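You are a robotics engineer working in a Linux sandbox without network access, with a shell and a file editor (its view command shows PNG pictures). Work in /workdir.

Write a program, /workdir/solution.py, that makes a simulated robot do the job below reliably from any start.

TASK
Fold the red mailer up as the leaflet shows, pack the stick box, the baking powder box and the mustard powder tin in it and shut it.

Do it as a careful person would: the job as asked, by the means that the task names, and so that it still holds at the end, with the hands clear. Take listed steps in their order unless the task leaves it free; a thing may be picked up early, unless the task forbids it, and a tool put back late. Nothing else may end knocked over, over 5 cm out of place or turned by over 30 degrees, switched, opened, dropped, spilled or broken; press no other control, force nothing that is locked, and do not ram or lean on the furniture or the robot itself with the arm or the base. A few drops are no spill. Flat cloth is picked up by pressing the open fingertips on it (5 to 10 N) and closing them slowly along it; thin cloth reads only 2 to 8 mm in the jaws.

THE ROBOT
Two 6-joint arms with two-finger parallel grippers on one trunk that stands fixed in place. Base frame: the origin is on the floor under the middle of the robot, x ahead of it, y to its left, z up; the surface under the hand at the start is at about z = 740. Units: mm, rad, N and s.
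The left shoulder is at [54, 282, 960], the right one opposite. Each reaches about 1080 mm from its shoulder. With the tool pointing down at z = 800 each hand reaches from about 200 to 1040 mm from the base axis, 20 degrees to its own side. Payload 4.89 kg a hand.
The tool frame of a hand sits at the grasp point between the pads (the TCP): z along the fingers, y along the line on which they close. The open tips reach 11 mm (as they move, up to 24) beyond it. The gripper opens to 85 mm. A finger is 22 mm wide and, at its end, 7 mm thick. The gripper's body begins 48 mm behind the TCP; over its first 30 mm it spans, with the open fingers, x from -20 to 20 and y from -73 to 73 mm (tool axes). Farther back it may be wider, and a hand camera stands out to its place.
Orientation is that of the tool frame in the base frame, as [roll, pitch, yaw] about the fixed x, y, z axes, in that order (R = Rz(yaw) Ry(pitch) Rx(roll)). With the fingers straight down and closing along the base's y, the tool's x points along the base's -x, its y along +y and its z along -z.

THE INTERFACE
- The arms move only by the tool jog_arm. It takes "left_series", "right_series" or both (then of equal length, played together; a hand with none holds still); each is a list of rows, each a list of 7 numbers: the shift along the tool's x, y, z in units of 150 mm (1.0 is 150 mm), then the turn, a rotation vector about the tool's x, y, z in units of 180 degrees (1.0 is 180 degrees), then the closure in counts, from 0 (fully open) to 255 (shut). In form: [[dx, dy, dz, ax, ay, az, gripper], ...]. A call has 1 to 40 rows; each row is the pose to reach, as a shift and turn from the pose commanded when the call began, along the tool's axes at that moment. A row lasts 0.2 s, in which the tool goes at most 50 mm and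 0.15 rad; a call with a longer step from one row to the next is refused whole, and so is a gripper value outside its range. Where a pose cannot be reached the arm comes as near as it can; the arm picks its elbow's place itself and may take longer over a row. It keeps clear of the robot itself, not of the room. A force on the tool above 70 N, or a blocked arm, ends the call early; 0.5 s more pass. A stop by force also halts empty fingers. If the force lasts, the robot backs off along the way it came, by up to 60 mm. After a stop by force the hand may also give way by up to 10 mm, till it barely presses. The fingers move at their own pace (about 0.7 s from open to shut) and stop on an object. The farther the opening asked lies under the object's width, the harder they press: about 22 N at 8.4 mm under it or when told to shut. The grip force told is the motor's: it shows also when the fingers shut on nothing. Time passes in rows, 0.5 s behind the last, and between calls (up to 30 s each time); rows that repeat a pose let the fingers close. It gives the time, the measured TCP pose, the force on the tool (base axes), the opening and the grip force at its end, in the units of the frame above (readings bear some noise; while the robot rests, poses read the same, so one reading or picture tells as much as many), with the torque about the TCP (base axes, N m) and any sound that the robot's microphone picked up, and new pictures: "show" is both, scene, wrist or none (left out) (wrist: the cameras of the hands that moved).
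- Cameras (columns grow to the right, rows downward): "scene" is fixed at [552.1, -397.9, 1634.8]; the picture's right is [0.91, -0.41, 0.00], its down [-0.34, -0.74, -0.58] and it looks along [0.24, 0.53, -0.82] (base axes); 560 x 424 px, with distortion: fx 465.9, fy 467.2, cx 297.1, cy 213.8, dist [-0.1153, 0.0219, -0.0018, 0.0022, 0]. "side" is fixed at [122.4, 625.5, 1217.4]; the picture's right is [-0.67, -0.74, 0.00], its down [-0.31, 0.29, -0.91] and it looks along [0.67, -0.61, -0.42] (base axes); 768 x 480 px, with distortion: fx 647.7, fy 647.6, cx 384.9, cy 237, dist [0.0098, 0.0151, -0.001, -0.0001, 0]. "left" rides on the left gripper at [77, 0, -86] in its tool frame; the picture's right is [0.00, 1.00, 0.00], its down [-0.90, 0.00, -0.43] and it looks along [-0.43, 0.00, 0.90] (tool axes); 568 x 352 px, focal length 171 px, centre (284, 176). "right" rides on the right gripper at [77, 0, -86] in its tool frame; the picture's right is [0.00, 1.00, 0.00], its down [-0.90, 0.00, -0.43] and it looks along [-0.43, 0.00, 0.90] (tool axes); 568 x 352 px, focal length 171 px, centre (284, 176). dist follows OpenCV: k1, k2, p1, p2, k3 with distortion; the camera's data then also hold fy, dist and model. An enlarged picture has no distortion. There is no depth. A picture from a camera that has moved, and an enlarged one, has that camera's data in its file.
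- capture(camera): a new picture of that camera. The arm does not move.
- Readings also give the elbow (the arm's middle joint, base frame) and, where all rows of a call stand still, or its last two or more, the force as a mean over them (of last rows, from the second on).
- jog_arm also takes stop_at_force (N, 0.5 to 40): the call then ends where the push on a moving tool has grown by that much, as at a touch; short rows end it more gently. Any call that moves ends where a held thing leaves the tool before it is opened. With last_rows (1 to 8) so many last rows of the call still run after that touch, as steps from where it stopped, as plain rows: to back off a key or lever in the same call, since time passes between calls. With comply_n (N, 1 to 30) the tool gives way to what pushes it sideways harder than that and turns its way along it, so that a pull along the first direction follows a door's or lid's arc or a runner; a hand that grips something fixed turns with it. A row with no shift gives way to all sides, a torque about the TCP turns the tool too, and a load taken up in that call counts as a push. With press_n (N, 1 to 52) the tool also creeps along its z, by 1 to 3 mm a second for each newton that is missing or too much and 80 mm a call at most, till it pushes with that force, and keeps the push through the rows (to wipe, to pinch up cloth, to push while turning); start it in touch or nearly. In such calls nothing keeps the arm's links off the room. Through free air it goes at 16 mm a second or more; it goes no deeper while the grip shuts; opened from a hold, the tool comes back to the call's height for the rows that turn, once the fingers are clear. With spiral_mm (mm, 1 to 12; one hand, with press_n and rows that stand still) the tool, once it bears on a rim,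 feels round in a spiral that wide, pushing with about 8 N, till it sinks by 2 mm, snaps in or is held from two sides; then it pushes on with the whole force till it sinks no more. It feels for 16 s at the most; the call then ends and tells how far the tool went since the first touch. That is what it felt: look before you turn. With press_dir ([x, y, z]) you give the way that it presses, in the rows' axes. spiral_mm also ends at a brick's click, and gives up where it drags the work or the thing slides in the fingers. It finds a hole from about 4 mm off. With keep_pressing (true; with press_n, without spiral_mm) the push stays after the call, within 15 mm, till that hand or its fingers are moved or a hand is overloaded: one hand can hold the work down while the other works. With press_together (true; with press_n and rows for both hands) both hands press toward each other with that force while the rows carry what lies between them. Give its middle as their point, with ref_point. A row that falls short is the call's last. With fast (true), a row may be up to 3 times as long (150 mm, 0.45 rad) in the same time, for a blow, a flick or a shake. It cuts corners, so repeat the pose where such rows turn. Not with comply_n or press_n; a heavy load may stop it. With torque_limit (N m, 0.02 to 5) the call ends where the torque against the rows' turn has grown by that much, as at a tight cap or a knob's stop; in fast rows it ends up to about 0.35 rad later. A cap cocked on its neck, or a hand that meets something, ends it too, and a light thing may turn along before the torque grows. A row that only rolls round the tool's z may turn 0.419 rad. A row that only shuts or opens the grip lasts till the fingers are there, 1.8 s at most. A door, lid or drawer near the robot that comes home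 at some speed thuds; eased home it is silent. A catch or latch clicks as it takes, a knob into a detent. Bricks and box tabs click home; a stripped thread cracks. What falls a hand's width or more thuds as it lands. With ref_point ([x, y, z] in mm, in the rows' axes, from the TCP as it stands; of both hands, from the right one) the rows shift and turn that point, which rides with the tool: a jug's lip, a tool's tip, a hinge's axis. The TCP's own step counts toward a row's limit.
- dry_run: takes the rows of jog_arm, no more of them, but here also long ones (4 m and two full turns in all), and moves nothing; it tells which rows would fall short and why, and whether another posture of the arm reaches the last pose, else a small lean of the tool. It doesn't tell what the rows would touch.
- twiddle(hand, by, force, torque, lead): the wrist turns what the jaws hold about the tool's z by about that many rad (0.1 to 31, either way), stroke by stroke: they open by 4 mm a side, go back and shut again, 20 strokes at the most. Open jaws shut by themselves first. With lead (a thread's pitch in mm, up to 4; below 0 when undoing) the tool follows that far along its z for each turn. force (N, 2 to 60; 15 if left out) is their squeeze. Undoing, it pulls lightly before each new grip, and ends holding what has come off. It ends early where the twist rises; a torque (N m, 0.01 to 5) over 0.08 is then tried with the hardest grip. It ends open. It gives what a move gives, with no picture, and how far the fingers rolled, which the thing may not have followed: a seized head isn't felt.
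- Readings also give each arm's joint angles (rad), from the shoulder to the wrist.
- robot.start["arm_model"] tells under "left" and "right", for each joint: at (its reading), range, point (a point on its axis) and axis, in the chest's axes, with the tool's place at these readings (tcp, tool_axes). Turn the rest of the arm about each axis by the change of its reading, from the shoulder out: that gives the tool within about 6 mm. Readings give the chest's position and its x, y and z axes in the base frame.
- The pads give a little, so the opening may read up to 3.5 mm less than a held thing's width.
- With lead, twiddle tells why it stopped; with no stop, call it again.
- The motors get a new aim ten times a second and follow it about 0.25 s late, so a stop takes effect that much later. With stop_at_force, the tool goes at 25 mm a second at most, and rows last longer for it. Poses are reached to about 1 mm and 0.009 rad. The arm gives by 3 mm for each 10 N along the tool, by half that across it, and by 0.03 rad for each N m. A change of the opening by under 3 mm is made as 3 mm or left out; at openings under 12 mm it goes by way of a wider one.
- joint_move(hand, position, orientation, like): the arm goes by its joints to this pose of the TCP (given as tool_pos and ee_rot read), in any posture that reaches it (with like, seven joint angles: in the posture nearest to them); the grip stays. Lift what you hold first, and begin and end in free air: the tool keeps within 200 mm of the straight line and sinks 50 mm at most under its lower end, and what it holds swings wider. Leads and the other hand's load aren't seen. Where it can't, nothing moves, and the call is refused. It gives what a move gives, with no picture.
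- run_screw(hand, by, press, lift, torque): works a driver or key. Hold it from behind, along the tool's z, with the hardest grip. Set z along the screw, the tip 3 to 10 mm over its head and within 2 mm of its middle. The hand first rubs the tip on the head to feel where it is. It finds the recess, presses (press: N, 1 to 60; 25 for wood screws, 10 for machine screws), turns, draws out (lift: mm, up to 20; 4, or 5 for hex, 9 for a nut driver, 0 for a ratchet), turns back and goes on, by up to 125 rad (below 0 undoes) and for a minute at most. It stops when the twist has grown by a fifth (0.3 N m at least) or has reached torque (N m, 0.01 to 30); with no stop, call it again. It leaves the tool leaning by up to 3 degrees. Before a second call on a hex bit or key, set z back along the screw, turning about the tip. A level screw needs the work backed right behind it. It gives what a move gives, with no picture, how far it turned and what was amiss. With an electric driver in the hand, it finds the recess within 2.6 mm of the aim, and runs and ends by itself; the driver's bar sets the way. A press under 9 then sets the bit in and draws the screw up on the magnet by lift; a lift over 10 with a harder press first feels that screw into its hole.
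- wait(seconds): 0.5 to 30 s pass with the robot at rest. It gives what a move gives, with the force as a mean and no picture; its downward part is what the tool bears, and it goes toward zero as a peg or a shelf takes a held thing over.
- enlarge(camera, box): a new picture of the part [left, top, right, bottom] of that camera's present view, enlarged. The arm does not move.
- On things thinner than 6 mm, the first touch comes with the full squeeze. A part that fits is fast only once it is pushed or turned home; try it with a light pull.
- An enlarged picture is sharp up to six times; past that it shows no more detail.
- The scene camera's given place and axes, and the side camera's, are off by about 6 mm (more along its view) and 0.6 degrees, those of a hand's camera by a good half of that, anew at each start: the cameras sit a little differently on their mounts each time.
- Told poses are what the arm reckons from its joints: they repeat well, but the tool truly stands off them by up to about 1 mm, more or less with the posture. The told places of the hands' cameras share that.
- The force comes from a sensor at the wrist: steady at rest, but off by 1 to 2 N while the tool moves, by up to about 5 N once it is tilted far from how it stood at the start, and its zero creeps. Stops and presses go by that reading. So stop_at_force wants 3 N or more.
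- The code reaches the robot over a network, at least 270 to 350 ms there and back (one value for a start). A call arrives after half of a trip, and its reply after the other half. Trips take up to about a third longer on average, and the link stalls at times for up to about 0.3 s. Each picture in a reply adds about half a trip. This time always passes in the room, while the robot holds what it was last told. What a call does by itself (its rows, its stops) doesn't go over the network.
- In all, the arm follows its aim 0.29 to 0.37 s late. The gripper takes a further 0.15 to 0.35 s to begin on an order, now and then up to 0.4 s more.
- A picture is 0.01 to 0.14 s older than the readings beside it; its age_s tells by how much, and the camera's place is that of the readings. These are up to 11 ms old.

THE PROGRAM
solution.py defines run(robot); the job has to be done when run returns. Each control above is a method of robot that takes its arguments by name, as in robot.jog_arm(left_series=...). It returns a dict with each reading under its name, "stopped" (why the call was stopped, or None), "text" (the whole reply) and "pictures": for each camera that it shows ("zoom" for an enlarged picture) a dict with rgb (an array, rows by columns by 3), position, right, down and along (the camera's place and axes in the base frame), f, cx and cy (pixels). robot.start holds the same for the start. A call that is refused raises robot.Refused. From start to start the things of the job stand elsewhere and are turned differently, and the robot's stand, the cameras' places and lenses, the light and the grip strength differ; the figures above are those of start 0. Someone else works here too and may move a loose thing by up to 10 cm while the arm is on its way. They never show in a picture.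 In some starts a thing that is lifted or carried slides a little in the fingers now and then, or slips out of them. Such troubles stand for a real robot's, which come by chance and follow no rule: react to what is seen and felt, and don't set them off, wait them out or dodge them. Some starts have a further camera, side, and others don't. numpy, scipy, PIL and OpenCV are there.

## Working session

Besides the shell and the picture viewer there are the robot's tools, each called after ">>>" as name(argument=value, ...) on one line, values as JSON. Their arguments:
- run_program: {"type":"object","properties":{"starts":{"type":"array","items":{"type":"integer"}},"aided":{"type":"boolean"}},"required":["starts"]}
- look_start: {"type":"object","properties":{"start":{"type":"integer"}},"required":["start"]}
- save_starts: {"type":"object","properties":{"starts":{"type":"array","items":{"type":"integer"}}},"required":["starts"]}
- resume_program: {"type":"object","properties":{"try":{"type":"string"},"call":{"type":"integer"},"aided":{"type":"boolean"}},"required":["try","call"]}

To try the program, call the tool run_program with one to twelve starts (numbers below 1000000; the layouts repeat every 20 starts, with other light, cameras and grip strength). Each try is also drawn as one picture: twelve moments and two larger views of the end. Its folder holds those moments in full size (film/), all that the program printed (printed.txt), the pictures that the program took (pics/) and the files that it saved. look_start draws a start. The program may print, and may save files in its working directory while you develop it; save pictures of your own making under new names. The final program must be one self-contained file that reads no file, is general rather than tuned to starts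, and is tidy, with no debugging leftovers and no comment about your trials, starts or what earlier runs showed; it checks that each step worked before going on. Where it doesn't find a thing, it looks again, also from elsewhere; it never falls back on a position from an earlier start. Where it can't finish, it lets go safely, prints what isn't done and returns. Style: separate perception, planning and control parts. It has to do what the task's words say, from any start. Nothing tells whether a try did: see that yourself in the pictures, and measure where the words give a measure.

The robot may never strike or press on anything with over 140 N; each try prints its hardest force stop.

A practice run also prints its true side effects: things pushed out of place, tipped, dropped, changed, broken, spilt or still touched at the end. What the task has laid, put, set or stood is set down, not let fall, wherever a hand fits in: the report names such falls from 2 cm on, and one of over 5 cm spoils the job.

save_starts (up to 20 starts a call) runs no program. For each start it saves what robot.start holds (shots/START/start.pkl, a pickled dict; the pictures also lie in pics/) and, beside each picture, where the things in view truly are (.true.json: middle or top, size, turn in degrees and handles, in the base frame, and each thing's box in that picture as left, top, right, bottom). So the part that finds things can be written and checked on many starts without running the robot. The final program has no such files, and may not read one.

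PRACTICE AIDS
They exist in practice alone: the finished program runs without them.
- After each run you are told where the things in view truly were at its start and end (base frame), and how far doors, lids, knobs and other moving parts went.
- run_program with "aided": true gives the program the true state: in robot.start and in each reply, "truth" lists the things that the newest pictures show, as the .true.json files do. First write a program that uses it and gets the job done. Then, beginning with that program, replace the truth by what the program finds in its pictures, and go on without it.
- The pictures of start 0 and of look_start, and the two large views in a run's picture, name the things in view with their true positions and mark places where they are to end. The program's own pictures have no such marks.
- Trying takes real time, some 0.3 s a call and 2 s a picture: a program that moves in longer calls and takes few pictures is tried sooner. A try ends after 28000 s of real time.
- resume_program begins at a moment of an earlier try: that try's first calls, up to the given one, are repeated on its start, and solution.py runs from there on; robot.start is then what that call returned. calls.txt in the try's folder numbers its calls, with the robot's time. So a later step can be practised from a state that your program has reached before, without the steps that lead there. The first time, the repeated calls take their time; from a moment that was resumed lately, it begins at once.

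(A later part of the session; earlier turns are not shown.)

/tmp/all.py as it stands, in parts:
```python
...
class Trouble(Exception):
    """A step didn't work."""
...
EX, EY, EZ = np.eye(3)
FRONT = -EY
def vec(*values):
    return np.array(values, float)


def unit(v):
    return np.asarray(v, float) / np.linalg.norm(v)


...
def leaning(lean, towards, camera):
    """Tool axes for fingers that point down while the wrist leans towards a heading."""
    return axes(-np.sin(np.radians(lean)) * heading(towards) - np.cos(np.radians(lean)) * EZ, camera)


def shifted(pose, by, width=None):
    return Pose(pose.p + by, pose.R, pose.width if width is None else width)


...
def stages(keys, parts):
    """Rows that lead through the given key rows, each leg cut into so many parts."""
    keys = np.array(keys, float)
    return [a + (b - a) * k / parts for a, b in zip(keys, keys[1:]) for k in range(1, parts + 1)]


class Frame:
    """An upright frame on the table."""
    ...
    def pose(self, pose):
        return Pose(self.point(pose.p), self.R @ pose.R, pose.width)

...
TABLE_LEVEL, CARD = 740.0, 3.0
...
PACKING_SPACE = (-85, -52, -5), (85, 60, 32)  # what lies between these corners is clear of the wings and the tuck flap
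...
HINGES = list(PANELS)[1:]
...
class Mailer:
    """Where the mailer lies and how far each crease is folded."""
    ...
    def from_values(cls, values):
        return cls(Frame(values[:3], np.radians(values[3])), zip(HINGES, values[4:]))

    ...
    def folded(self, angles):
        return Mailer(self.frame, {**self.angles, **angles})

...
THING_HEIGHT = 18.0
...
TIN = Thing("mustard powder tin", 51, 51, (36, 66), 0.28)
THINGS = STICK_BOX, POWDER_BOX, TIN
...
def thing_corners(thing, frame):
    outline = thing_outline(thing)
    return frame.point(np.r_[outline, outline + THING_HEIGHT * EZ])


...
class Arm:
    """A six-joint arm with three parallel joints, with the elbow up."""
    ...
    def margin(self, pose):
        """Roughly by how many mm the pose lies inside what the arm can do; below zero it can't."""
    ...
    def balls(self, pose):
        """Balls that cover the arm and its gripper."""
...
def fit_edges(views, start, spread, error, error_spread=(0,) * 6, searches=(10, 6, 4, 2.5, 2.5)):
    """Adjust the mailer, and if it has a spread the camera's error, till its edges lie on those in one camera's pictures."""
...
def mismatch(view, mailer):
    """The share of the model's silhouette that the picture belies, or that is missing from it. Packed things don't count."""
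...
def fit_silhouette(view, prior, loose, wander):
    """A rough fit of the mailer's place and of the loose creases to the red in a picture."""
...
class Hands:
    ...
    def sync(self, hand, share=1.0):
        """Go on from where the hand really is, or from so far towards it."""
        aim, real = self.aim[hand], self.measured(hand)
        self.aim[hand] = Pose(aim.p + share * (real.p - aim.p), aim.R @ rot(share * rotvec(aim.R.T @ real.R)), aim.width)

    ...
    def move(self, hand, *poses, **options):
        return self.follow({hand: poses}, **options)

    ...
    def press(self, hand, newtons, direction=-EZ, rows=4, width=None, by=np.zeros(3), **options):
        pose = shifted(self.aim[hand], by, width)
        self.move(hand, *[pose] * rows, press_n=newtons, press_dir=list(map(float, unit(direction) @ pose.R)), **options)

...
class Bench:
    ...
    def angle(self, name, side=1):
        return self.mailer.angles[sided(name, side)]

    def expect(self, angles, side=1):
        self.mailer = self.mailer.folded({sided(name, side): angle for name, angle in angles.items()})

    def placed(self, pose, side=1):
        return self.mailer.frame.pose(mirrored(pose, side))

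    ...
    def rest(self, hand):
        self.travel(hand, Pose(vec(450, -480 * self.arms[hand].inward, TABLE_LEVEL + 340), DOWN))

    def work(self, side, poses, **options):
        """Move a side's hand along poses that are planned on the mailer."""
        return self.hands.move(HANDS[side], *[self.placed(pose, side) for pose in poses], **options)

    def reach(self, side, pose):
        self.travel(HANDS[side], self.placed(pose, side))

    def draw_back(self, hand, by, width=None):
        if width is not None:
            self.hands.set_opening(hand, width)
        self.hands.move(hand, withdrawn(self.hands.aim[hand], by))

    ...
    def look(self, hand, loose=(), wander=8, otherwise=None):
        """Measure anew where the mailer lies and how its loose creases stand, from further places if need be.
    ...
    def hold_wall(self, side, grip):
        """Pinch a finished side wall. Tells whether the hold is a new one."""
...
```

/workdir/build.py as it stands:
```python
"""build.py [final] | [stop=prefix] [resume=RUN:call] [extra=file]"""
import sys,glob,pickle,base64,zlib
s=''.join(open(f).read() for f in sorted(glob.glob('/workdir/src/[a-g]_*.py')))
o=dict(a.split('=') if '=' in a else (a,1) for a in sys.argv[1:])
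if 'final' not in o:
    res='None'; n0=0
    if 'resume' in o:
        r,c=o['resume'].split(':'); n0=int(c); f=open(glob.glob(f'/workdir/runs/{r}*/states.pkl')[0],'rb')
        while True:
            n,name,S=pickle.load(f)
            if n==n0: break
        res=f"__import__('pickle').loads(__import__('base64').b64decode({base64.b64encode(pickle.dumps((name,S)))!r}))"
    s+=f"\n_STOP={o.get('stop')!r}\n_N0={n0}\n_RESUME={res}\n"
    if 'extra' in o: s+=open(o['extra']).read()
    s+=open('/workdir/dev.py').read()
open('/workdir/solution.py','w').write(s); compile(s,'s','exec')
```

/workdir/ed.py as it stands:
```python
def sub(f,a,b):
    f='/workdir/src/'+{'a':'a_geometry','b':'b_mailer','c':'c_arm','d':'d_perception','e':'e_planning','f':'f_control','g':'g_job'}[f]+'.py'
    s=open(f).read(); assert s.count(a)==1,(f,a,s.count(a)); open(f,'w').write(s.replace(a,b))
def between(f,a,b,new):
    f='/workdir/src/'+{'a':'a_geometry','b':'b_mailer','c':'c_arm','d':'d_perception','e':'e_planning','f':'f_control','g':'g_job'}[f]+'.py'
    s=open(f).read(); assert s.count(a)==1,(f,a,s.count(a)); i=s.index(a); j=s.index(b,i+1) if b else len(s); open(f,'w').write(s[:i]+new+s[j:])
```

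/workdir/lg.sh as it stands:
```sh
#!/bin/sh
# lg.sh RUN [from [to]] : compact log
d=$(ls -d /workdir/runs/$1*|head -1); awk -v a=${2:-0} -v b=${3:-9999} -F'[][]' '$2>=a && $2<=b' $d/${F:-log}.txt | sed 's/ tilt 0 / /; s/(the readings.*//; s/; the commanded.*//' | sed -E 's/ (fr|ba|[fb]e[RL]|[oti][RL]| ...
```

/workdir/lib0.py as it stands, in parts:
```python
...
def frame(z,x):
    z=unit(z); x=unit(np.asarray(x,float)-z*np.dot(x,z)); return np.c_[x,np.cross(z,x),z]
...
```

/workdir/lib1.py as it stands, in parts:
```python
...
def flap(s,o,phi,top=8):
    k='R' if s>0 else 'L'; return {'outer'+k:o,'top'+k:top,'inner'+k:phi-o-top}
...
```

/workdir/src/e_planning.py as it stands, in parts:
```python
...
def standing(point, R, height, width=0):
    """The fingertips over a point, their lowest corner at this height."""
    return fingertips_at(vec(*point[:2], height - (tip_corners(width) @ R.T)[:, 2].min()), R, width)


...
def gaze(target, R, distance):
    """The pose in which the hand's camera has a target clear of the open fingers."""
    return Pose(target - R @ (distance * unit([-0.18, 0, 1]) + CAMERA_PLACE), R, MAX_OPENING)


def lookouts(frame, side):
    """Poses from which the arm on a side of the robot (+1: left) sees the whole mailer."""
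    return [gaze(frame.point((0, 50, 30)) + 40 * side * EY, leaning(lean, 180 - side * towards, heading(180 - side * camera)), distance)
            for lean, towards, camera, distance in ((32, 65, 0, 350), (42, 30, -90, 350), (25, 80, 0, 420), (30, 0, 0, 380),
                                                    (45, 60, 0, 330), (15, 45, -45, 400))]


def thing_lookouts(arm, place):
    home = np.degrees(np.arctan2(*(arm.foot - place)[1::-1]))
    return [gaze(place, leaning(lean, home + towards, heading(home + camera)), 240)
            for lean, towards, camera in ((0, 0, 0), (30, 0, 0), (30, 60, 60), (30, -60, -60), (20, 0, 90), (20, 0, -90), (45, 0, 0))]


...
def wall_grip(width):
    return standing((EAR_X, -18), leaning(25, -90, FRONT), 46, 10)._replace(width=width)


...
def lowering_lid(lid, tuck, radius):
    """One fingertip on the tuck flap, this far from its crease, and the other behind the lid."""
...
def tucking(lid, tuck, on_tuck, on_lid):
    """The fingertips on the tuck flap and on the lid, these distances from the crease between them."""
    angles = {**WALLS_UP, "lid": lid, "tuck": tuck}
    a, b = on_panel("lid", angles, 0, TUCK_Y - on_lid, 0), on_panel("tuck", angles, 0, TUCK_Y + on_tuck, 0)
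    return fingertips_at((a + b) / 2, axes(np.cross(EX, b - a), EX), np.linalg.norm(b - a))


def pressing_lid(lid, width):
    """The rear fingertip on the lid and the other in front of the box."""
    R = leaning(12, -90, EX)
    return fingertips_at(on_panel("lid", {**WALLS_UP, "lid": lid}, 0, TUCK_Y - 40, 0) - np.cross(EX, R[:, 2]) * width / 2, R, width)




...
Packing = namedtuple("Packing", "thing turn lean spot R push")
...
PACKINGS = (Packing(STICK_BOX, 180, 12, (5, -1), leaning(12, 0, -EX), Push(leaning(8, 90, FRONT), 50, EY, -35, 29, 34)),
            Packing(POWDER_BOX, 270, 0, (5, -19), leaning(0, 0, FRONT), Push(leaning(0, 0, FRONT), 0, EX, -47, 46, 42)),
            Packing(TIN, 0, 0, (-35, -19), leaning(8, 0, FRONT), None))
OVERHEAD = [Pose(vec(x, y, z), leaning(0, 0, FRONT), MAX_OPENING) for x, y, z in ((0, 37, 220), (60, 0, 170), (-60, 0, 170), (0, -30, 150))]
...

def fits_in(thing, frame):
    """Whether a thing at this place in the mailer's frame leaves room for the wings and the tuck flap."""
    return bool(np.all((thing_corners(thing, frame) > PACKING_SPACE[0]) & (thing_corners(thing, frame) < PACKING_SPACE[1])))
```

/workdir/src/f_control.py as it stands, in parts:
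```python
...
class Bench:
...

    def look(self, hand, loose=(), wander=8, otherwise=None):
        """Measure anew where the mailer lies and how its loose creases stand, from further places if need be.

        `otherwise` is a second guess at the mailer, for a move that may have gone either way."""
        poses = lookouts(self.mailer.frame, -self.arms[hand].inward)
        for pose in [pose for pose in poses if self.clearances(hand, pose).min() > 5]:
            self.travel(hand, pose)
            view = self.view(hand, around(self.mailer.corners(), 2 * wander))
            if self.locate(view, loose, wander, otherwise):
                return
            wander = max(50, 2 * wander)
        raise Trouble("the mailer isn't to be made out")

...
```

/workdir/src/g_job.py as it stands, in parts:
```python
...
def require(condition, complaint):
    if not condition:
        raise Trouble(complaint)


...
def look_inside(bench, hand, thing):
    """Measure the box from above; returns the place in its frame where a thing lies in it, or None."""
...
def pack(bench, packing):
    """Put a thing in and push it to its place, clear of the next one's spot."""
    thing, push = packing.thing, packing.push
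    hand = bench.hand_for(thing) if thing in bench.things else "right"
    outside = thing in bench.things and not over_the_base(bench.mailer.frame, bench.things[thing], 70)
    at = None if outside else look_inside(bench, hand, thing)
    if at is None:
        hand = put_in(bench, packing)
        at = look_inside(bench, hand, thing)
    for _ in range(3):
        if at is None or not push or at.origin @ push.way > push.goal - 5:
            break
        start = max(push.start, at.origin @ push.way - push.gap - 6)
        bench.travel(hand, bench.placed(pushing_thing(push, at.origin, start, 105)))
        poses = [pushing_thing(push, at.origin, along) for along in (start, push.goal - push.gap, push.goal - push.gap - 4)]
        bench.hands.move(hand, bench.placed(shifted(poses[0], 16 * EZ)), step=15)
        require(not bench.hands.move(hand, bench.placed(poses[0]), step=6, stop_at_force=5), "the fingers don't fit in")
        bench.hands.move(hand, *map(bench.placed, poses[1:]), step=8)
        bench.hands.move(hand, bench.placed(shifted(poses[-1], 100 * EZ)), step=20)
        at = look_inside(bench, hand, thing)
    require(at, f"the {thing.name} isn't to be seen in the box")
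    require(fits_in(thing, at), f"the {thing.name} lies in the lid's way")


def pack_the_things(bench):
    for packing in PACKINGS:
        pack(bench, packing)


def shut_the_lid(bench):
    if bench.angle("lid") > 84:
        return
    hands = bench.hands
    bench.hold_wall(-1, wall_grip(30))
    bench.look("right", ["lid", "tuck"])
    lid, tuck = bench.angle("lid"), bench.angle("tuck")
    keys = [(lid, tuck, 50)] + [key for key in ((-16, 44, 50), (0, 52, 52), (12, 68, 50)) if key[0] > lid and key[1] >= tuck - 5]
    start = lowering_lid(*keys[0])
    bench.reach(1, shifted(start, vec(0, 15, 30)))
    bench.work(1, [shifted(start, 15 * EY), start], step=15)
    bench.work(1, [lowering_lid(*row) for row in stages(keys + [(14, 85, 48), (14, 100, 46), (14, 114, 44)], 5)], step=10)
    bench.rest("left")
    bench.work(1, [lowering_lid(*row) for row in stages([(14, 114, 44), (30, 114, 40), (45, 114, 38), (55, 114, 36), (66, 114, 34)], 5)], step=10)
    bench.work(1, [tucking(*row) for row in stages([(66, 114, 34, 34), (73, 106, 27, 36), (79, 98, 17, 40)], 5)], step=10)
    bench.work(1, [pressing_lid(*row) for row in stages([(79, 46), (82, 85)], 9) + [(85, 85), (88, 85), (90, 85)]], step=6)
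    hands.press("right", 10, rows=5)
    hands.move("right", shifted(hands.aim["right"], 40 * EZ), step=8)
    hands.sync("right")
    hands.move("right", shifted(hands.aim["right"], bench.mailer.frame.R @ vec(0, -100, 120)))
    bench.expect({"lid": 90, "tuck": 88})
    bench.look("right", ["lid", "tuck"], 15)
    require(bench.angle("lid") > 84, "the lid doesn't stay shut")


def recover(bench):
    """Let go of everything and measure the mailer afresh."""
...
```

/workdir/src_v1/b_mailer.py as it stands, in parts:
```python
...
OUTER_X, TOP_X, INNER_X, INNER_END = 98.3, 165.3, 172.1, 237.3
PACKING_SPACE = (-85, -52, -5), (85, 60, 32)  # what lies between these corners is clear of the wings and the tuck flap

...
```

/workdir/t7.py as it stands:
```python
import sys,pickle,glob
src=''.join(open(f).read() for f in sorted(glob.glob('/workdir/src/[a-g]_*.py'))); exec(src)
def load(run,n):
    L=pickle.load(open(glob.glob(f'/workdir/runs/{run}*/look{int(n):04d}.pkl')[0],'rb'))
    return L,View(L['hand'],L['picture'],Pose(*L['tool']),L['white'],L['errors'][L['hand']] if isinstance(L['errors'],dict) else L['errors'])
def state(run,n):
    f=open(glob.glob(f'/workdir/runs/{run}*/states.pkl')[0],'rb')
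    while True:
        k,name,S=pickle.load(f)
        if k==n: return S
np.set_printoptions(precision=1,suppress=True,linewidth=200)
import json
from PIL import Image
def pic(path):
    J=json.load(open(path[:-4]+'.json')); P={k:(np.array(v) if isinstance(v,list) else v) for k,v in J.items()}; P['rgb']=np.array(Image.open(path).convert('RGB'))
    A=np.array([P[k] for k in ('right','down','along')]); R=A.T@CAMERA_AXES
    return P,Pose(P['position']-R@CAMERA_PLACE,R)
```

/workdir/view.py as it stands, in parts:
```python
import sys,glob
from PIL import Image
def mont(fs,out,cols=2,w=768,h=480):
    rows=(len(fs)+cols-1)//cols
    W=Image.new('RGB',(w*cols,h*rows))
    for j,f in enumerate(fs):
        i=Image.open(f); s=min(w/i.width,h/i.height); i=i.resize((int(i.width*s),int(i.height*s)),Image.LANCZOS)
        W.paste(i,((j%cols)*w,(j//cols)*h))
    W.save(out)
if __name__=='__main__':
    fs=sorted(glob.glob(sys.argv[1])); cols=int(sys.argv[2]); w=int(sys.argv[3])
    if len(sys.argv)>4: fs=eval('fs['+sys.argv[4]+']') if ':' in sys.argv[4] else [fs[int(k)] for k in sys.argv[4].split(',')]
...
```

```bash
cd /workdir && ./lg.sh 069_start12 330 450 | cut -c1-170; F=calls_log W=200 ./lg.sh 069_start12 430 450
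```

```text
[334] LOOK l sup 0.87 mis 0.001 0.5s at [609.3 4.7 -89.9] err [0.3 0.7 0.1] li=-34/-32 tu=40/40 
[334] THING stick 0.94 [610.6 1.4] 90 0.92 [611. 1.4] 90 true [609, 1, 752] 90.0 tilt 0
[341] LOOK l sup 0.85 mis 0.020 0.4s at [610.3 4.6 -89.8] err [1.3 0.6 0.2] li=-34/-32 tu=40/40 
[341] THING stick 0.91 [643.6 1.6] 90 0.91 [643.6 1.3] 90 true [643, 1, 752] 90.0 tilt 0
[341] > put_in
[341] > pick baking powder box
[343] THING bakin 0.98 [654.6 -333. ] 1 0.97 [654.4 -333.1] 0 true [655, -333, 749] 0.0 tilt 0
[352] LOOK l sup 0.84 mis 0.003 0.5s at [609.8 3.7 -89.7] err [0.8 -0.3 0.3] li=-33 tu=40/40 
[354] TROUBLE put_in the baking powder box slipped out of the fingers
[354] > recover
[359] LOOK r sup 0.85 mis 0.019 0.8s at [609.1 5.2 -89.8] err [0.1 1.2 0.2] li=-33/-32 tu=41/40 
[359] ===== pack the things
[362] LOOK l sup 0.86 mis 0.007 0.4s at [609.2 4.7 -89.9] err [0.2 0.7 0.1] li=-33/-32 tu=41/40 
[362] THING stick 0.93 [646.3 2.2] 90 0.90 [644. 2.5] 90 true [643, 1, 752] 90.0 tilt 0
[365] LOOK r sup 0.93 mis 0.015 0.4s at [609.1 3.7 -89.8] err [0.1 -0.3 0.2] li=-34/-32 tu=41/40 
[365] THING bakin 0.96 [556.2 -199.1] 89 0.94 [556.5 -200.8] 89 true [557, -202, 749] 89.0 tilt 0
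[367] LOOK r sup 0.88 mis 0.006 0.4s at [609.4 4.6 -89.8] err [0.4 0.6 0.2] li=-33/-32 tu=41/40 
[367] THING bakin 0.99 [556. -201.8] 88 0.97 [555.9 -202.3] 88 true [557, -202, 749] 89.0 tilt 0
[369] LOOK r sup 0.83 mis 0.002 0.4s at [609.3 3.9 -89.8] err [0.3 -0.1 0.2] li=-33/-32 tu=41/40 
[369] THING bakin 0.97 [555.9 -198.7] 89 0.95 [555.8 -197.9] 90 true [557, -202, 749] 89.0 tilt 0
[371] LOOK r sup 0.72 mis 0.004 0.4s at [609.5 4.4 -89.8] err [0.5 0.4 0.2] li=-33/-32 tu=41/40 
[371] THING bakin 0.98 [555.6 -201.5] 89 0.96 [555.4 -201.4] 90 true [557, -202, 749] 89.0 tilt 0
[371] > put_in
[371] > pick baking powder box
[375] THING bakin 0.15 [559.8 576.6] 22 true [557, -202, 749] 89.0 tilt 0
[377] THING bakin 0.94 [556.5 -205.7] 90 0.88 [557.8 -205.5] 90 true [557, -202, 749] 89.0 tilt 0
[379] > search baking powder box
[387] THING bakin 0.98 [556.3 -201.9] 89 0.97 [556.4 -202.1] 88 true [557, -202, 749] 89.0 tilt 0
[395] LOOK l sup 0.87 mis 0.003 0.5s at [610.1 3.6 -89.7] err [1.1 -0.4 0.3] li=-33 tu=40/40 
[402] LOOK r sup 0.80 mis 0.008 0.5s at [609.4 3.8 -89.8] err [0.4 -0.2 0.2] li=-34/-32 tu=40/40 
[402] THING bakin 0.95 [592. -1.5] 90 0.94 [592. -1.5] 90 true [592, -2, 752] 90.0 tilt 0
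[409] LOOK r sup 0.90 mis 0.006 0.5s at [609. 3.6 -89.8] err [0. -0.4 0.2] li=-34/-32 tu=40/40 
[409] THING bakin 0.93 [590.6 -41.1] 88 0.93 [590.6 -41.3] 87 true [591, -40, 752] 89.0 tilt 0
[409] > put_in
[409] > pick mustard powder tin
[411] THING musta 0.98 [545.9 -409.4] 7 0.93 [545.7 -409.7] 88 true [546, -409, 749] -151.0 tilt 0
[413] THING musta 0.94 [546.7 -410.3] 155 0.93 [546.1 -409.9] 159 true [546, -409, 749] -151.0 tilt 0
[419] LOOK l sup 0.85 mis 0.002 0.5s at [609.8 3.9 -89.8] err [0.8 -0.1 0.2] li=-34 tu=40/40 
[426] LOOK r sup 0.90 mis 0.009 0.4s at [608.8 3.8 -89.8] err [-0.2 -0.2 0.2] li=-34/-32 tu=40/40 
[426] THING musta 0.96 [590. 37.8] 43 0.42 [603.2 34.5] 74 true [591, 38, 752] -125.0 tilt 0
[426] ===== shut the lid
[426] > hold_wall -1
[429] pinch side wall 9.6 [0.3 0.2 1.6]
[431] LOOK r sup 0.89 mis 0.017 0.6s at [608.9 4.4 -90. ] err [-0.1 0.4 0. ] li=-33/-32 tu=40 
[445] LOOK r sup 0.80 mis 0.015 0.5s at [608.5 4.1 -90. ] err [-0.5 0.1 0. ] li=90/78 tu=88/100 
[430] r 10 [165.7 6.8 252.4] F [-0.2 -2.2 -0.7] w 85.2 [609, 4, 741] -90.0 0 li=-32
[432] r 18 [0.3 151.2 261.1] F [0.8 0.7 1.5] w 36.9 [609, 4, 742] -90.0 0 li=-32 tu=40
[433] r 3 [-0.2 135.7 231.6] F [0.9 1. 1.5] w 36.9 [609, 3, 742] -90.0 0 li=-30 tu=40
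[434] r 30 [-0.2 17.3 169.7] F [0.8 -1.6 5.4] w 45.2 [609, 3, 742] -90.0 0 li=15 tu=110
[435] l 2 [-94.3 -28.1 73.6] F [0. 0. 1.9] w 23.6 [609, 3, 741] -90.0 0 li=15 tu=110
[436] l 2 [-94.5 -62.5 145.1] F [-0.5 0.1 1.3] w 23.6 [610, 3, 741] -90.0 0 li=15 tu=110
[437] l 18 [-476. -158.7 340.3] F [0.7 -0.1 1.2] w 23.6 [610, 3, 741] -90.0 0 li=15 tu=110
[438] r 20 [0.1 -41.2 109.9] F [-1. 0.1 2.1] w 41.6 [609, 3, 741] -90.0 0 li=63 tu=112
[439] r 10 [-0. -38.6 100.4] F [-1. 0.7 3. ] w 43.2 [611, 3, 741] -90.0 0 li=76 tu=101
[440] r 12 [-0.3 -54.8 81.2] F [1.5 1.4 18.6] w 85.6 [610, 3, 741] -90.0 0 li=78 tu=99
[441] r 5 10 [-0.2 -55.4 81.9] F [0.1 4.7 10.4] w 85.6 [610, 3, 741] -90.0 0 li=78 tu=100
[442] r 5 [0.1 -56.1 117. ] F [-0.1 0. 0. ] w 85.2 [609, 4, 741] -90.0 0 li=78 tu=100
[443] r 4 [0. -156. 236.7] F [0.6 -0.7 0.1] w 85.2 [609, 4, 741] -90.0 0 li=78 tu=100
[444] r 18 [164.9 6.6 252.8] F [-0.1 -2.2 -0.1] w 85.2 [609, 4, 741] -90.0 0 li=78 tu=100
[446] r 18 [483.4 -159.7 339.8] F [-0.4 0.4 0.8] w 85.2 [609, 4, 741] -90.0 0 
```

```bash
cd /workdir && ls runs/069_start12/pics | tail -4; python3 view.py 'runs/069_start12/pics/*zoom*.png' 2 640 -4:
```

```text
486_zoom.json
486_zoom.png
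501_zoom.json
501_zoom.png
4 ['474_zoom.png', '481_zoom.png', '486_zoom.png', '501_zoom.png']
```

View /tmp/v.png

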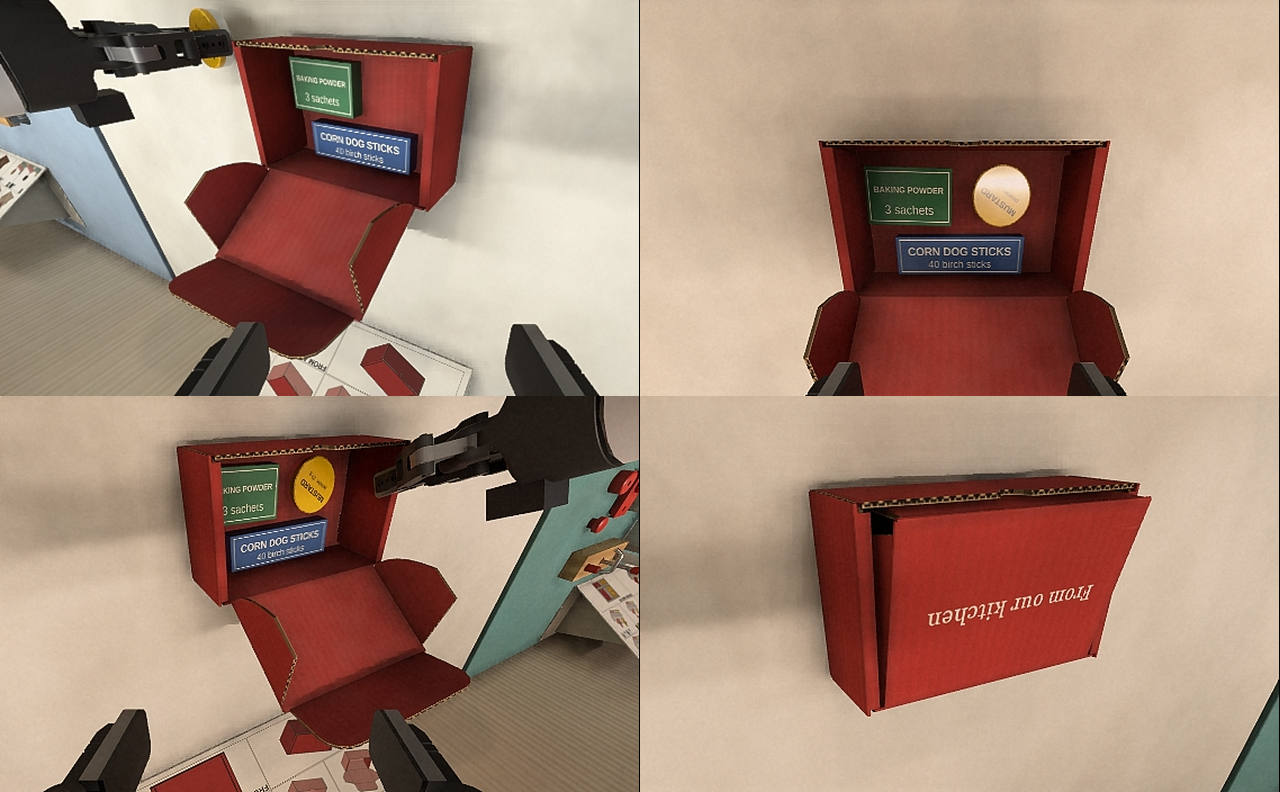

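```bash
cd /workdir && for s in 1 2 3 10 11 12; do echo "# $s"; F=calls_log W=200 ./lg.sh 069_start$s/ 2>/dev/null | tail -9 | head -5 | cut -c1-130; grep LOOK runs/069_start$s/log.txt | tail -1 | cut -c1-140; done
```

```text
# 1
[435] LOOK r sup 0.82 mis 0.008 0.5s at [534.   -3.  -91.1] err [ 0.  -0.  -0.1] tilt 0 fr=89/89 ba=92/91 li=92/91 tu=88/88 feR=90/90 beR=90
# 2
[416] LOOK r sup 0.88 mis 0.008 0.5s at [527.7   7.3 -91.3] err [-0.3  1.3 -0.3] tilt 0 fr=89/89 ba=91/91 li=92/91 tu=90/88 feR=90/90 beR=90
# 3
[432] LOOK r sup 0.83 mis 0.021 0.5s at [606.9  -6.6 -92.3] err [ 0.9  1.4 -0.3] tilt 0 fr=90/90 ba=92/91 li=90/78 tu=88/100 feR=90/90 beR=9
# 10
[455] LOOK r sup 0.81 mis 0.008 0.5s at [612.9   3.8 -90. ] err [ 0.9 -0.2 -0. ] tilt 0 fr=89/89 ba=92/91 li=90/91 tu=88/88 feR=90/90 beR=90
# 11
[430] LOOK r sup 0.84 mis 0.004 0.5s at [574. -11. -90.] err [-1.  0.  0.] tilt 0 fr=89/89 ba=92/91 li=92/91 tu=87/88 feR=88/90 beR=90/90 oR
# 12
[445] LOOK r sup 0.80 mis 0.015 0.5s at [608.5   4.1 -90. ] err [-0.5  0.1  0. ] tilt 0 fr=89/90 ba=91/91 li=90/78 tu=88/100 feR=90/90 beR=9
```

```bash
cd /workdir && cat > /tmp/b.py <<'E'
import glob,pickle,sys,numpy as np
for r in sys.argv[1:]:
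  for d in sorted(glob.glob(f'/workdir/runs/{r}')):
    print('##',d[14:]); last=None
    for f in sorted(glob.glob(d+'/look*.pkl')):
        T=pickle.load(open(f,'rb'))['truth']; m=T.get('red mailer')
        if not m: continue
        a=np.radians(m['yaw']); R=np.array([[np.cos(a),-np.sin(a)],[np.sin(a),np.cos(a)]]); s=''
        for n in('stick box','baking powder box','mustard powder tin'):
            if n in T:
                p=(np.array(T[n]['centre'][:2])-m['centre'][:2])@R
                if abs(p[0])<95 and abs(p[1])<60: s+=f" {n[:5]} {p[0]:.0f},{p[1]:.0f}"+(f" a{(T[n]['yaw']-m['yaw']+90)%180-90:.0f}" if n[0]!='m' else '')
        if s and s!=last: print(f[-8:-4],s)
        last=s
E
python3 /tmp/b.py 069_start12 069_start3 069_start11; F=calls_log W=120 ./lg.sh 069_start12 402 426
```

```text
## 069_start12
0334  stick 3,-0 a0
0341  stick 3,34 a0
0402  stick 3,34 a0 bakin 6,-17 a0
0409  stick 3,34 a0 bakin 44,-18 a-1
0426  stick 3,34 a0 bakin 48,-18 a-1 musta -34,-18
0431  stick 4,34 a0 bakin 48,-18 a-1 musta -33,-19
0445  stick 4,33 a0 bakin 50,-19 a-1 musta -34,-19
## 069_start3
0362  stick 4,-2 a-1
0369  stick 4,31 a0
0386  stick 4,31 a0 bakin 7,-21 a0
0393  stick 4,31 a0 bakin 43,-22 a-1
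0410  stick 4,31 a0 bakin 48,-21 a-1 musta -33,-19
0417  stick 5,31 a0 bakin 49,-21 a-1 musta -32,-19
0432  stick 5,32 a0 bakin 50,-21 a-1 musta -34,-18
## 069_start11
0345  stick 6,-2 a0
0352  stick 6,30 a0
0369  stick 6,30 a0 bakin 5,-20 a0
0376  stick 6,30 a0 bakin 45,-21 a-1
0411  stick 6,30 a0 bakin 46,-21 a-1 musta -34,-19
0416  stick 7,30 a0 bakin 46,-20 a-1 musta -33,-18
0430  stick 7,29 a0 bakin 47,-22 a-1 musta -34,-19
[403] r 10 [-46.7 -17.3 128.9] F [0.9 0.7 1.1] w 0.0 [609, 4, 741] -90.0 0 li=-32 tu=40
[404] r 6 [-46.7 -17.5 49.2] F [0.9 0.4 1. ] w 0.0 [609, 4, 741] -90.0 0 li=-32
[405] r 3 [-46.8 -17.5 33.1] F [0.4 0.1 0.9] w 0.0 [609, 4, 741] -90.0 0 li=-32
[406] r 7 [-7.9 -16.7 33. ] F [0.5 -0. 1.7] w 0.0 [609, 4, 741] -90.0 0
[407] r 5 [-8.1 -17.6 133.3] F [0.3 -0.1 1. ] w 0.0 [609, 4, 741] -90.0 0 li=-32
[408] r 10 [-0.7 36.6 219.9] F [0.2 -0.5 1.2] w 84.8 [609, 4, 741] -90.0 0 li=-32 tu=40
[410] r 18 [412.1 -29. 151.9] F [0.6 0.4 0.8] w 84.8 [609, 4, 741] -90.0 0 li=-32 tu=40
[412] r 10 [412.7 -64.7 72.8] F [0.4 0.4 2. ] w 78.8 [609, 4, 741] -90.0 0 li=-32
[414] r 10 [413.1 -63.7 57.4] F [0.1 0.7 1.4] w 78.8 [609, 4, 741] -90.0 0 li=-32
[415] r 4 [413.8 -63.8 22. ] F [-0.1 -0.4 1.2] w 78.8 [609, 4, 741] -90.0 0
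[416] r 2 [413.9 -63.6 29. ] F [0.3 0.6 0.5] w 50.4 [609, 4, 741] -90.0 0 li=-32
[417] r 18 [168.5 -53.3 58. ] F [1.3 -0.3 1. ] w 50.4 [609, 4, 741] -90.0 0 li=-32
[418] l 18 [-165.5 7.9 252.4] F [-1. 0.1 2.4] w 85.2 [609, 4, 741] -90.0 0 tu=40
[420] l 18 [-476.3 -158.3 339.4] F [0.4 0.6 1. ] w 85.2 [609, 4, 741] -90.0 0 li=-32
[421] r 13 [-31.9 -19. 121.1] F [0.5 -0. 0.5] w 50.4 [609, 4, 741] -90.0 0 li=-32
[422] r 15 [-31.5 -17.8 34.5] F [0.4 -0.2 3.2] w 50.4 [609, 4, 741] -90.0 0
[423] r 2 [-31.7 -17.8 33.3] F [0.2 0.2 1. ] w 56.0 [609, 4, 741] -90.0 0
[424] r 7 [-31.5 -18.4 131.4] F [0.4 -0.7 0.4] w 56.0 [609, 4, 741] -90.0 0 li=-32
[425] r 10 [0.7 37.5 220.5] F [0.2 -0.1 1.8] w 85.2 [609, 4, 741] -90.0 0 li=-32 tu=40
```

```bash
cd /workdir && ./lg.sh 069_start11 368 400 | grep -E "THING|TROUB|LOOK" | cut -c1-130; grep -B3 "TROUBLE" runs/069_start1/log.txt | cut -c1-130 | tail -5;  grep -E "lies in|=====|recover" runs/069_start1/log.txt | tail -5; grep -B8 -A12 "TROUBLE pick" runs/069_start10/log.txt | cut -c1-130
```

```text
[369] LOOK r sup 0.80 mis 0.000 0.5s at [575.1 -9.9 -89.7] err [-0.9 -0.9 0.3] li=-33/-32 tu=40/40 
[369] THING bakin 0.93 [554.9 -14.9] 89 0.91 [554.9 -14.8] 89 true [556, -14, 752] -90.0 tilt 0
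[376] LOOK r sup 0.77 mis 0.000 0.5s at [574.8 -9.7 -89.7] err [-1.2 -0.7 0.3] li=-34/-32 tu=40/40 
[376] THING bakin 0.96 [553.3 -56.5] 87 0.96 [553.3 -56.5] 87 true [555, -54, 752] -91.0 tilt 0
[379] LOOK r sup 0.83 mis 0.000 0.9s at [574.7 -8.7 -89.7] err [-1.3 0.3 0.3] li=-34/-32 tu=41/40 
[381] LOOK r sup 0.90 mis 0.003 0.5s at [574.6 -9.3 -89.8] err [-1.4 -0.3 0.2] li=-34/-32 tu=41/40 
[381] THING stick 0.91 [607.4 -16. ] 90 0.91 [606.9 -16. ] 90 true [606, -15, 752] -90.0 tilt 0
[382] LOOK r sup 0.88 mis 0.003 0.4s at [574.9 -9.4 -89.7] err [-1.1 -0.4 0.3] li=-34/-32 tu=41/40 
[382] THING bakin 0.95 [553.9 -56.7] 87 0.95 [553.9 -56.4] 87 true [555, -54, 752] -91.0 tilt 0
[385] LOOK r sup 0.87 mis 0.000 0.9s at [574.8 -8.7 -89.7] err [-1.2 0.3 0.3] li=-34/-32 tu=41/40 
[387] LOOK r sup 0.89 mis 0.000 0.4s at [575. -9.1 -89.8] err [-1. -0.1 0.2] li=-34/-32 tu=41/40 
[387] THING stick 0.91 [607.6 -15.9] 90 0.91 [607.1 -15.9] 91 true [606, -15, 752] -90.0 tilt 0
[388] LOOK r sup 0.88 mis 0.003 0.5s at [574.8 -9.2 -89.8] err [-1.2 -0.2 0.2] li=-34/-32 tu=41/40 
[388] THING bakin 0.95 [553.4 -57. ] 88 0.95 [553.9 -55.9] 90 true [555, -54, 752] -91.0 tilt 0
[391] LOOK r sup 0.86 mis 0.000 0.9s at [574.9 -8.9 -89.7] err [-1.1 0.1 0.3] li=-34/-32 tu=41/40 
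[393] LOOK r sup 0.86 mis 0.003 0.4s at [574.5 -9.4 -89.7] err [-1.5 -0.4 0.3] li=-34/-32 tu=41/40 
[393] THING stick 0.92 [606.6 -16.1] 90 0.92 [606.7 -16.1] 90 true [606, -15, 752] -90.0 tilt 0
[394] LOOK r sup 0.85 mis 0.000 0.4s at [574.6 -9.4 -89.7] err [-1.4 -0.4 0.3] li=-34/-32 tu=41/40 
[394] THING bakin 0.96 [553.1 -56.4] 90 0.96 [553.1 -56.4] 90 true [555, -54, 752] -91.0 tilt 0
[396] THING musta 0.98 [766.9 -329.8] 93 0.94 [766.9 -329.7] 97 true [768, -329, 749] 45.0 tilt 0
[398] THING musta 0.93 [767.6 -329.4] -1 0.92 [768.6 -329.6] 3 true [768, -329, 749] 45.0 tilt 0
[306] ===== fold the wings and the tuck flap
[341] ===== pack the things
[390] > recover
[393] ===== pack the things
[415] ===== shut the lid
[42] > park mustard powder tin
[42] > pick mustard powder tin
[43] THING musta 0.98 [ 885.4 -354.9] 55 0.94 [ 885.  -354.9] 99 true [885.0, -354.0, 749.0] -176.0 tilt 0
[45] THING musta 0.94 [ 886.  -355.3] 176 0.92 [ 884.9 -354.8] -174 true [885.0, -354.0, 749.0] -176.0 tilt 0
[52] > park stick box
[52] > pick stick box
[54] THING stick 0.98 [744.9 205.1] 34 0.95 [745.4 205.2] 34 true [745.0, 204.0, 749.0] 34.0 tilt 0
[56] THING stick 0.97 [743.7 204.1] 34 0.97 [744.5 204.8] 34 true [745.0, 204.0, 749.0] 34.0 tilt 0
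[60] TROUBLE pick the fingers missed the stick box
[60] TROUBLE park the fingers missed the stick box
[60] > recover
[65] LOOK r sup 0.86 mis 0.000 0.9s at [ 683.2 -108.2  -67.4] err [ 0.2 -1.2 -0.4] tilt 0 
[65] ===== clear the way
[65] > park stick box
[65] > pick stick box
[67] THING stick 0.99 [694.8 241.2] 33 0.96 [694.4 241.1] 33 true [695.0, 240.0, 749.0] 33.0 tilt 0
[69] THING stick 0.98 [694.2 240.5] 33 0.96 [695.2 240.9] 33 true [695.0, 240.0, 749.0] 33.0 tilt 0
[76] ===== draw the blank to the middle
[77] > hold_down left front 45
[83] LOOK r sup 0.87 mis 0.000 0.5s at [ 683.4 -108.3  -67.4] err [ 0.4 -1.3 -0.4] tilt 0 
[83] > pry right front -1 1
```

```bash
cd /workdir && python3 - <<'E'
from ed import *
sub('b','PACKING_SPACE = (-85, -52, -5), (85, 60, 32)','PACKING_SPACE = (-83, -49, -5), (83, 60, 32)')
sub('e','EX, -47, 46, 42)),','EX, -47, 48, 40)),')
sub('e','Packing(TIN, 0, 0, (-35, -19)','Packing(TIN, 0, 0, (-39, -19)')
between('e','def fits_in(thing, frame):',None,'''def overhang(thing, frame):
    """By how much, along X and Y, a thing at this place in the mailer's frame lies under a wing or the tuck flap."""
    corners = thing_corners(thing, frame)
    return (np.maximum(corners.max(0) - PACKING_SPACE[1], 0) - np.maximum(PACKING_SPACE[0] - corners.min(0), 0)) * (1, 1, 0)


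''')
between('g','''    require(at, f"the {thing.name} isn't to be seen in the box")''','def shut_the_lid','''    require(at, f"the {thing.name} isn't to be seen in the box")


def draw_in(bench, thing):
    """See that a packed thing lies clear of the wings and the tuck flap; if not, draw it in with the fingertips on its top."""
    for _ in range(5):
        at = look_inside(bench, "right", thing)
        require(at, f"the {thing.name} isn't to be seen in the box")
        over = overhang(thing, at)
        if not over.any():
            return
        top = standing(np.clip(at.origin[:2], (-45, -22), (45, 22)), leaning(0, 0, FRONT), CARD + THING_HEIGHT)
        bench.reach(1, shifted(top, 90 * EZ))
        bench.work(1, [shifted(top, 8 * EZ)], step=20)
        bench.work(1, [shifted(top, -5 * EZ)], step=3, stop_at_force=4)
        bench.hands.press("right", 7)
        bench.hands.press("right", 7, by=bench.mailer.frame.R @ (-1.3 * over - 4 * unit(over)), step=2)
        bench.draw_back("right", 90)
    raise Trouble(f"the {thing.name} lies in the lid's way")


def pack_the_things(bench):
    for packing in PACKINGS:
        pack(bench, packing)
    for thing in THINGS:
        draw_in(bench, thing)


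''')
E
cat > /tmp/c.py <<'E'
exec(open('/workdir/t7.py').read())
import glob
for r in ('069_start12','069_start3','069_start1/','069_start2','069_start10','069_start11','064_start6','064_start7','064_start9'):
    f=sorted(glob.glob(f'/workdir/runs/{r}/look*.pkl'))[-1]; n=int(f[-8:-4])
    L,v=load(r,n); m=Mailer.from_values(L['prior'][0]); out=[]
    for lid in (90,84,78,70):
        g=m.folded({'lid':lid,'tuck':178-lid}); spread=np.r_[15,15,0,7,[15 if k in('lid','tuck') else 4 for k in HINGES]]
        for st in (g,fit_silhouette(v,g,('lid','tuck'),15)):
            fit=fit_edges([v],st,spread,L['errors']); out.append(f"{fit.mailer.angles['lid']:.0f}:{2*fit.agreeing-fit.marks-1000*mismatch(v,fit.mailer):.0f}")
    print(r,L['truth']['lid']['now'],out)
E
python3 /tmp/c.py; for s in 1 2 3 10 11 12; do grep " r 5 10 " runs/069_start$s/calls_log.txt | tail -1 | cut -c1-80; done
```

```text
069_start12 77.9 ['90:128', '90:128', '78:170', '78:140', '78:170', '78:159', '78:162', '78:158']
069_start3 78.1 ['90:109', '90:112', '78:155', '78:157', '78:149', '78:146', '78:152', '78:149']
[431] r 5 10 [ -0.1 -55.8  67.5] F [ 1.2 -0.4  7.3] w 85.6 [534.0, -3.0, 741.0] 
[412] r 5 10 [  0.6 -56.1  66.9] F [ 1.6 -0.7  7.6] w 85.8 [528.0, 6.0, 741.0] -
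[428] r 5 10 [ -0.4 -55.2  82. ] F [ 2.2  3.8 11.7] w 85.6 [608.0, -8.0, 741.0] 
[451] r 5 10 [ -0.1 -55.9  67.5] F [1.8 0.1 8.1] w 85.5 [612.0, 3.0, 741.0] -90.
[426] r 5 10 [ -0.1 -56.   67.2] F [ 3.3 -0.9  8.6] w 85.6 [575.0, -11.0, 741.0]
[441] r 5 10 [ -0.2 -55.4  81.9] F [ 0.1  4.7 10.4] w 85.6 [610.0, 3.0, 741.0] -Traceback (most recent call last):
  File "/tmp/c.py", line 5, in <module>
    L,v=load(r,n); m=Mailer.from_values(L['prior'][0]); out=[]
        ~~~~^^^^^
  File "<string>", line 4, in load
IndexError: list index out of range
```

```bash
cd /workdir && python3 - <<'E'
from ed import *
between('g','def shut_the_lid(bench):','def recover(bench):','''def lower_the_lid(bench):
    """Bring the lid down with the tuck flap folded under it, till the flap is inside the front wall."""
    bench.hold_wall(-1, wall_grip(30))
    bench.look("right", ["lid", "tuck"])
    lid, tuck = bench.angle("lid"), bench.angle("tuck")
    keys = [(lid, tuck, 50)] + [key for key in ((-16, 44, 50), (0, 52, 52), (12, 68, 50)) if key[0] > lid and key[1] >= tuck - 5]
    start = lowering_lid(*keys[0])
    bench.reach(1, shifted(start, vec(0, 15, 30)))
    bench.work(1, [shifted(start, 15 * EY), start], step=15)
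    bench.work(1, [lowering_lid(*row) for row in stages(keys + [(14, 85, 48), (14, 100, 46), (14, 114, 44)], 5)], step=10)
    bench.rest("left")
    keys = (14, 114, 44), (30, 114, 40), (45, 114, 38), (55, 114, 36), (66, 114, 34)
    bench.work(1, [lowering_lid(*row) for row in stages(keys, 5)], step=10)
    bench.work(1, [tucking(*row) for row in stages([(66, 114, 34, 34), (73, 106, 27, 36), (79, 98, 17, 40)], 5)], step=10)
    bench.work(1, [pressing_lid(*row) for row in stages([(79, 46), (82, 85)], 9) + [(85, 85), (88, 85), (90, 85)]], step=6)


def shut_the_lid(bench):
    hands, lowered = bench.hands, bench.angle("lid") > 70
    if lowered:
        bench.reach(1, shifted(pressing_lid(bench.angle("lid"), 85), 40 * EZ))
        bench.work(1, [pressing_lid(bench.angle("lid"), 85)], step=10)
    else:
        lower_the_lid(bench)
    hands.press("right", 25 if lowered else 10, rows=8)
    proud = hands.aim["right"].p[2] - bench.placed(pressing_lid(90, 85)).p[2]
    hands.move("right", shifted(hands.aim["right"], 40 * EZ), step=8)
    hands.sync("right")
    hands.move("right", shifted(hands.aim["right"], bench.mailer.frame.R @ vec(0, -100, 120)))
    bench.expect({"lid": 90, "tuck": 88})
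    bench.look("right", ["lid", "tuck"], 15, bench.mailer.folded({"lid": 78, "tuck": 100}))
    require(proud < 4 and bench.angle("lid") > 86, "the lid doesn't stay shut")


''')
E
sed -i "s/'069_start1\/'/'069_start1'/" /tmp/c.py; grep -n "def load" -A6 t7.py; sed -i 's/{r}\*/{r}/' t7.py; python3 /tmp/c.py; python3 -c "
exec(open('/workdir/t7.py').read()); print(pressing_lid(90,85).p)"; python3 build.py stop=zzz resume=069_start12:425
```

```text
3:def load(run,n):
4-    L=pickle.load(open(glob.glob(f'/workdir/runs/{run}*/look{int(n):04d}.pkl')[0],'rb'))
5-    return L,View(L['hand'],L['picture'],Pose(*L['tool']),L['white'],L['errors'][L['hand']] if isinstance(L['errors'],dict) else L['errors'])
6-def state(run,n):
7-    f=open(glob.glob(f'/workdir/runs/{run}*/states.pkl')[0],'rb')
8-    while True:
9-        k,name,S=pickle.load(f)
069_start12 77.9 ['90:128', '90:128', '78:170', '78:140', '78:170', '78:159', '78:162', '78:158']
069_start3 78.1 ['90:109', '90:112', '78:155', '78:157', '78:149', '78:146', '78:152', '78:149']
069_start1 91.3 ['90:141', '90:148', '83:121', '83:126', '82:156', '80:105', '70:58', '83:140']
069_start2 91.4 ['92:147', '90:136', '83:111', '84:40', '83:130', '84:132', '70:36', '83:140']
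069_start10 91.3 ['86:84', '90:133', '83:149', '83:106', '78:119', '85:156', '78:117', '83:140']
069_start11 91.3 ['91:154', '92:162', '84:147', '84:144', '83:159', '83:137', '80:123', '84:149']
064_start6 91.3 ['91:144', '94:141', '84:74', '83:118', '82:142', '83:146', '70:39', '83:131']
064_start7 91.3 ['90:144', '90:160', '84:152', '85:146', '82:131', '83:119', '80:128', '83:156']
064_start9 78.0 ['90:78', '90:76', '78:115', '78:117', '78:110', '78:120', '78:29', '78:117']
[  0.  -56.9  71.9]
```

```bash
cd /workdir && python3 - <<'E'
from ed import *
sub('e','def thing_lookouts(arm, place):','''def profile_lookouts(frame):
    """Poses low on the right, from which a lid that is ajar shows against the table."""
    return [frame.pose(gaze(vec(0, -10, 50), leaning(lean, towards, FRONT), 310)) for lean, towards in ((62, -10), (55, -25), (50, 0))]


def thing_lookouts(arm, place):''')
sub('f','''    def look(self, hand, loose=(), wander=8, otherwise=None):
        """Measure anew where the mailer lies and how its loose creases stand, from further places if need be.

        `otherwise` is a second guess at the mailer, for a move that may have gone either way."""
        poses = lookouts(self.mailer.frame, -self.arms[hand].inward)
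''','''    def look(self, hand, loose=(), wander=8, otherwise=None, first=()):
        """Measure anew where the mailer lies and how its loose creases stand, from further places if need be.

        `otherwise` is a second guess at the mailer, for a move that may have gone either way; `first` are poses to try first."""
        poses = [*first, *lookouts(self.mailer.frame, -self.arms[hand].inward)]
''')
sub('g','''bench.mailer.folded({"lid": 78, "tuck": 100}))''','''bench.mailer.folded({"lid": 78, "tuck": 100}), profile_lookouts(bench.mailer.frame))''')
E
cat > /tmp/d.py <<'E'
exec(open('/workdir/t7.py').read())
S=pickle.load(open('shots/0/start.pkl','rb')); arm=Arm(S['arm_model']['right'],S['chest position'])
for x in (474,530,590,650):
    for p in profile_lookouts(Frame((x,0,740),-np.pi/2)):
        B=arm.balls(p); print(x,p.p.round(),round(arm.margin(p)),round((B[:,2]-B[:,3]).min()-740),round((B[:,0]+B[:,3]).max()-x))
E
python3 /tmp/d.py; python3 build.py stop=zzz resume=069_start12:425
```

```text
474 [ 452. -193.  894.] 24 102 27
474 [ 409. -169.  920.] -39 132 -48
474 [ 486. -168.  931.] 58 143 85
530 [ 508. -193.  894.] 22 102 27
530 [ 465. -169.  920.] 16 132 -48
530 [ 542. -168.  931.] 57 143 85
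590 [ 568. -193.  894.] 21 102 27
590 [ 525. -169.  920.] 48 132 -48
590 [ 602. -168.  931.] 57 143 85
650 [ 628. -193.  894.] 20 102 27
650 [ 585. -169.  920.] 50 132 -48
650 [ 662. -168.  931.] 57 143 85
```

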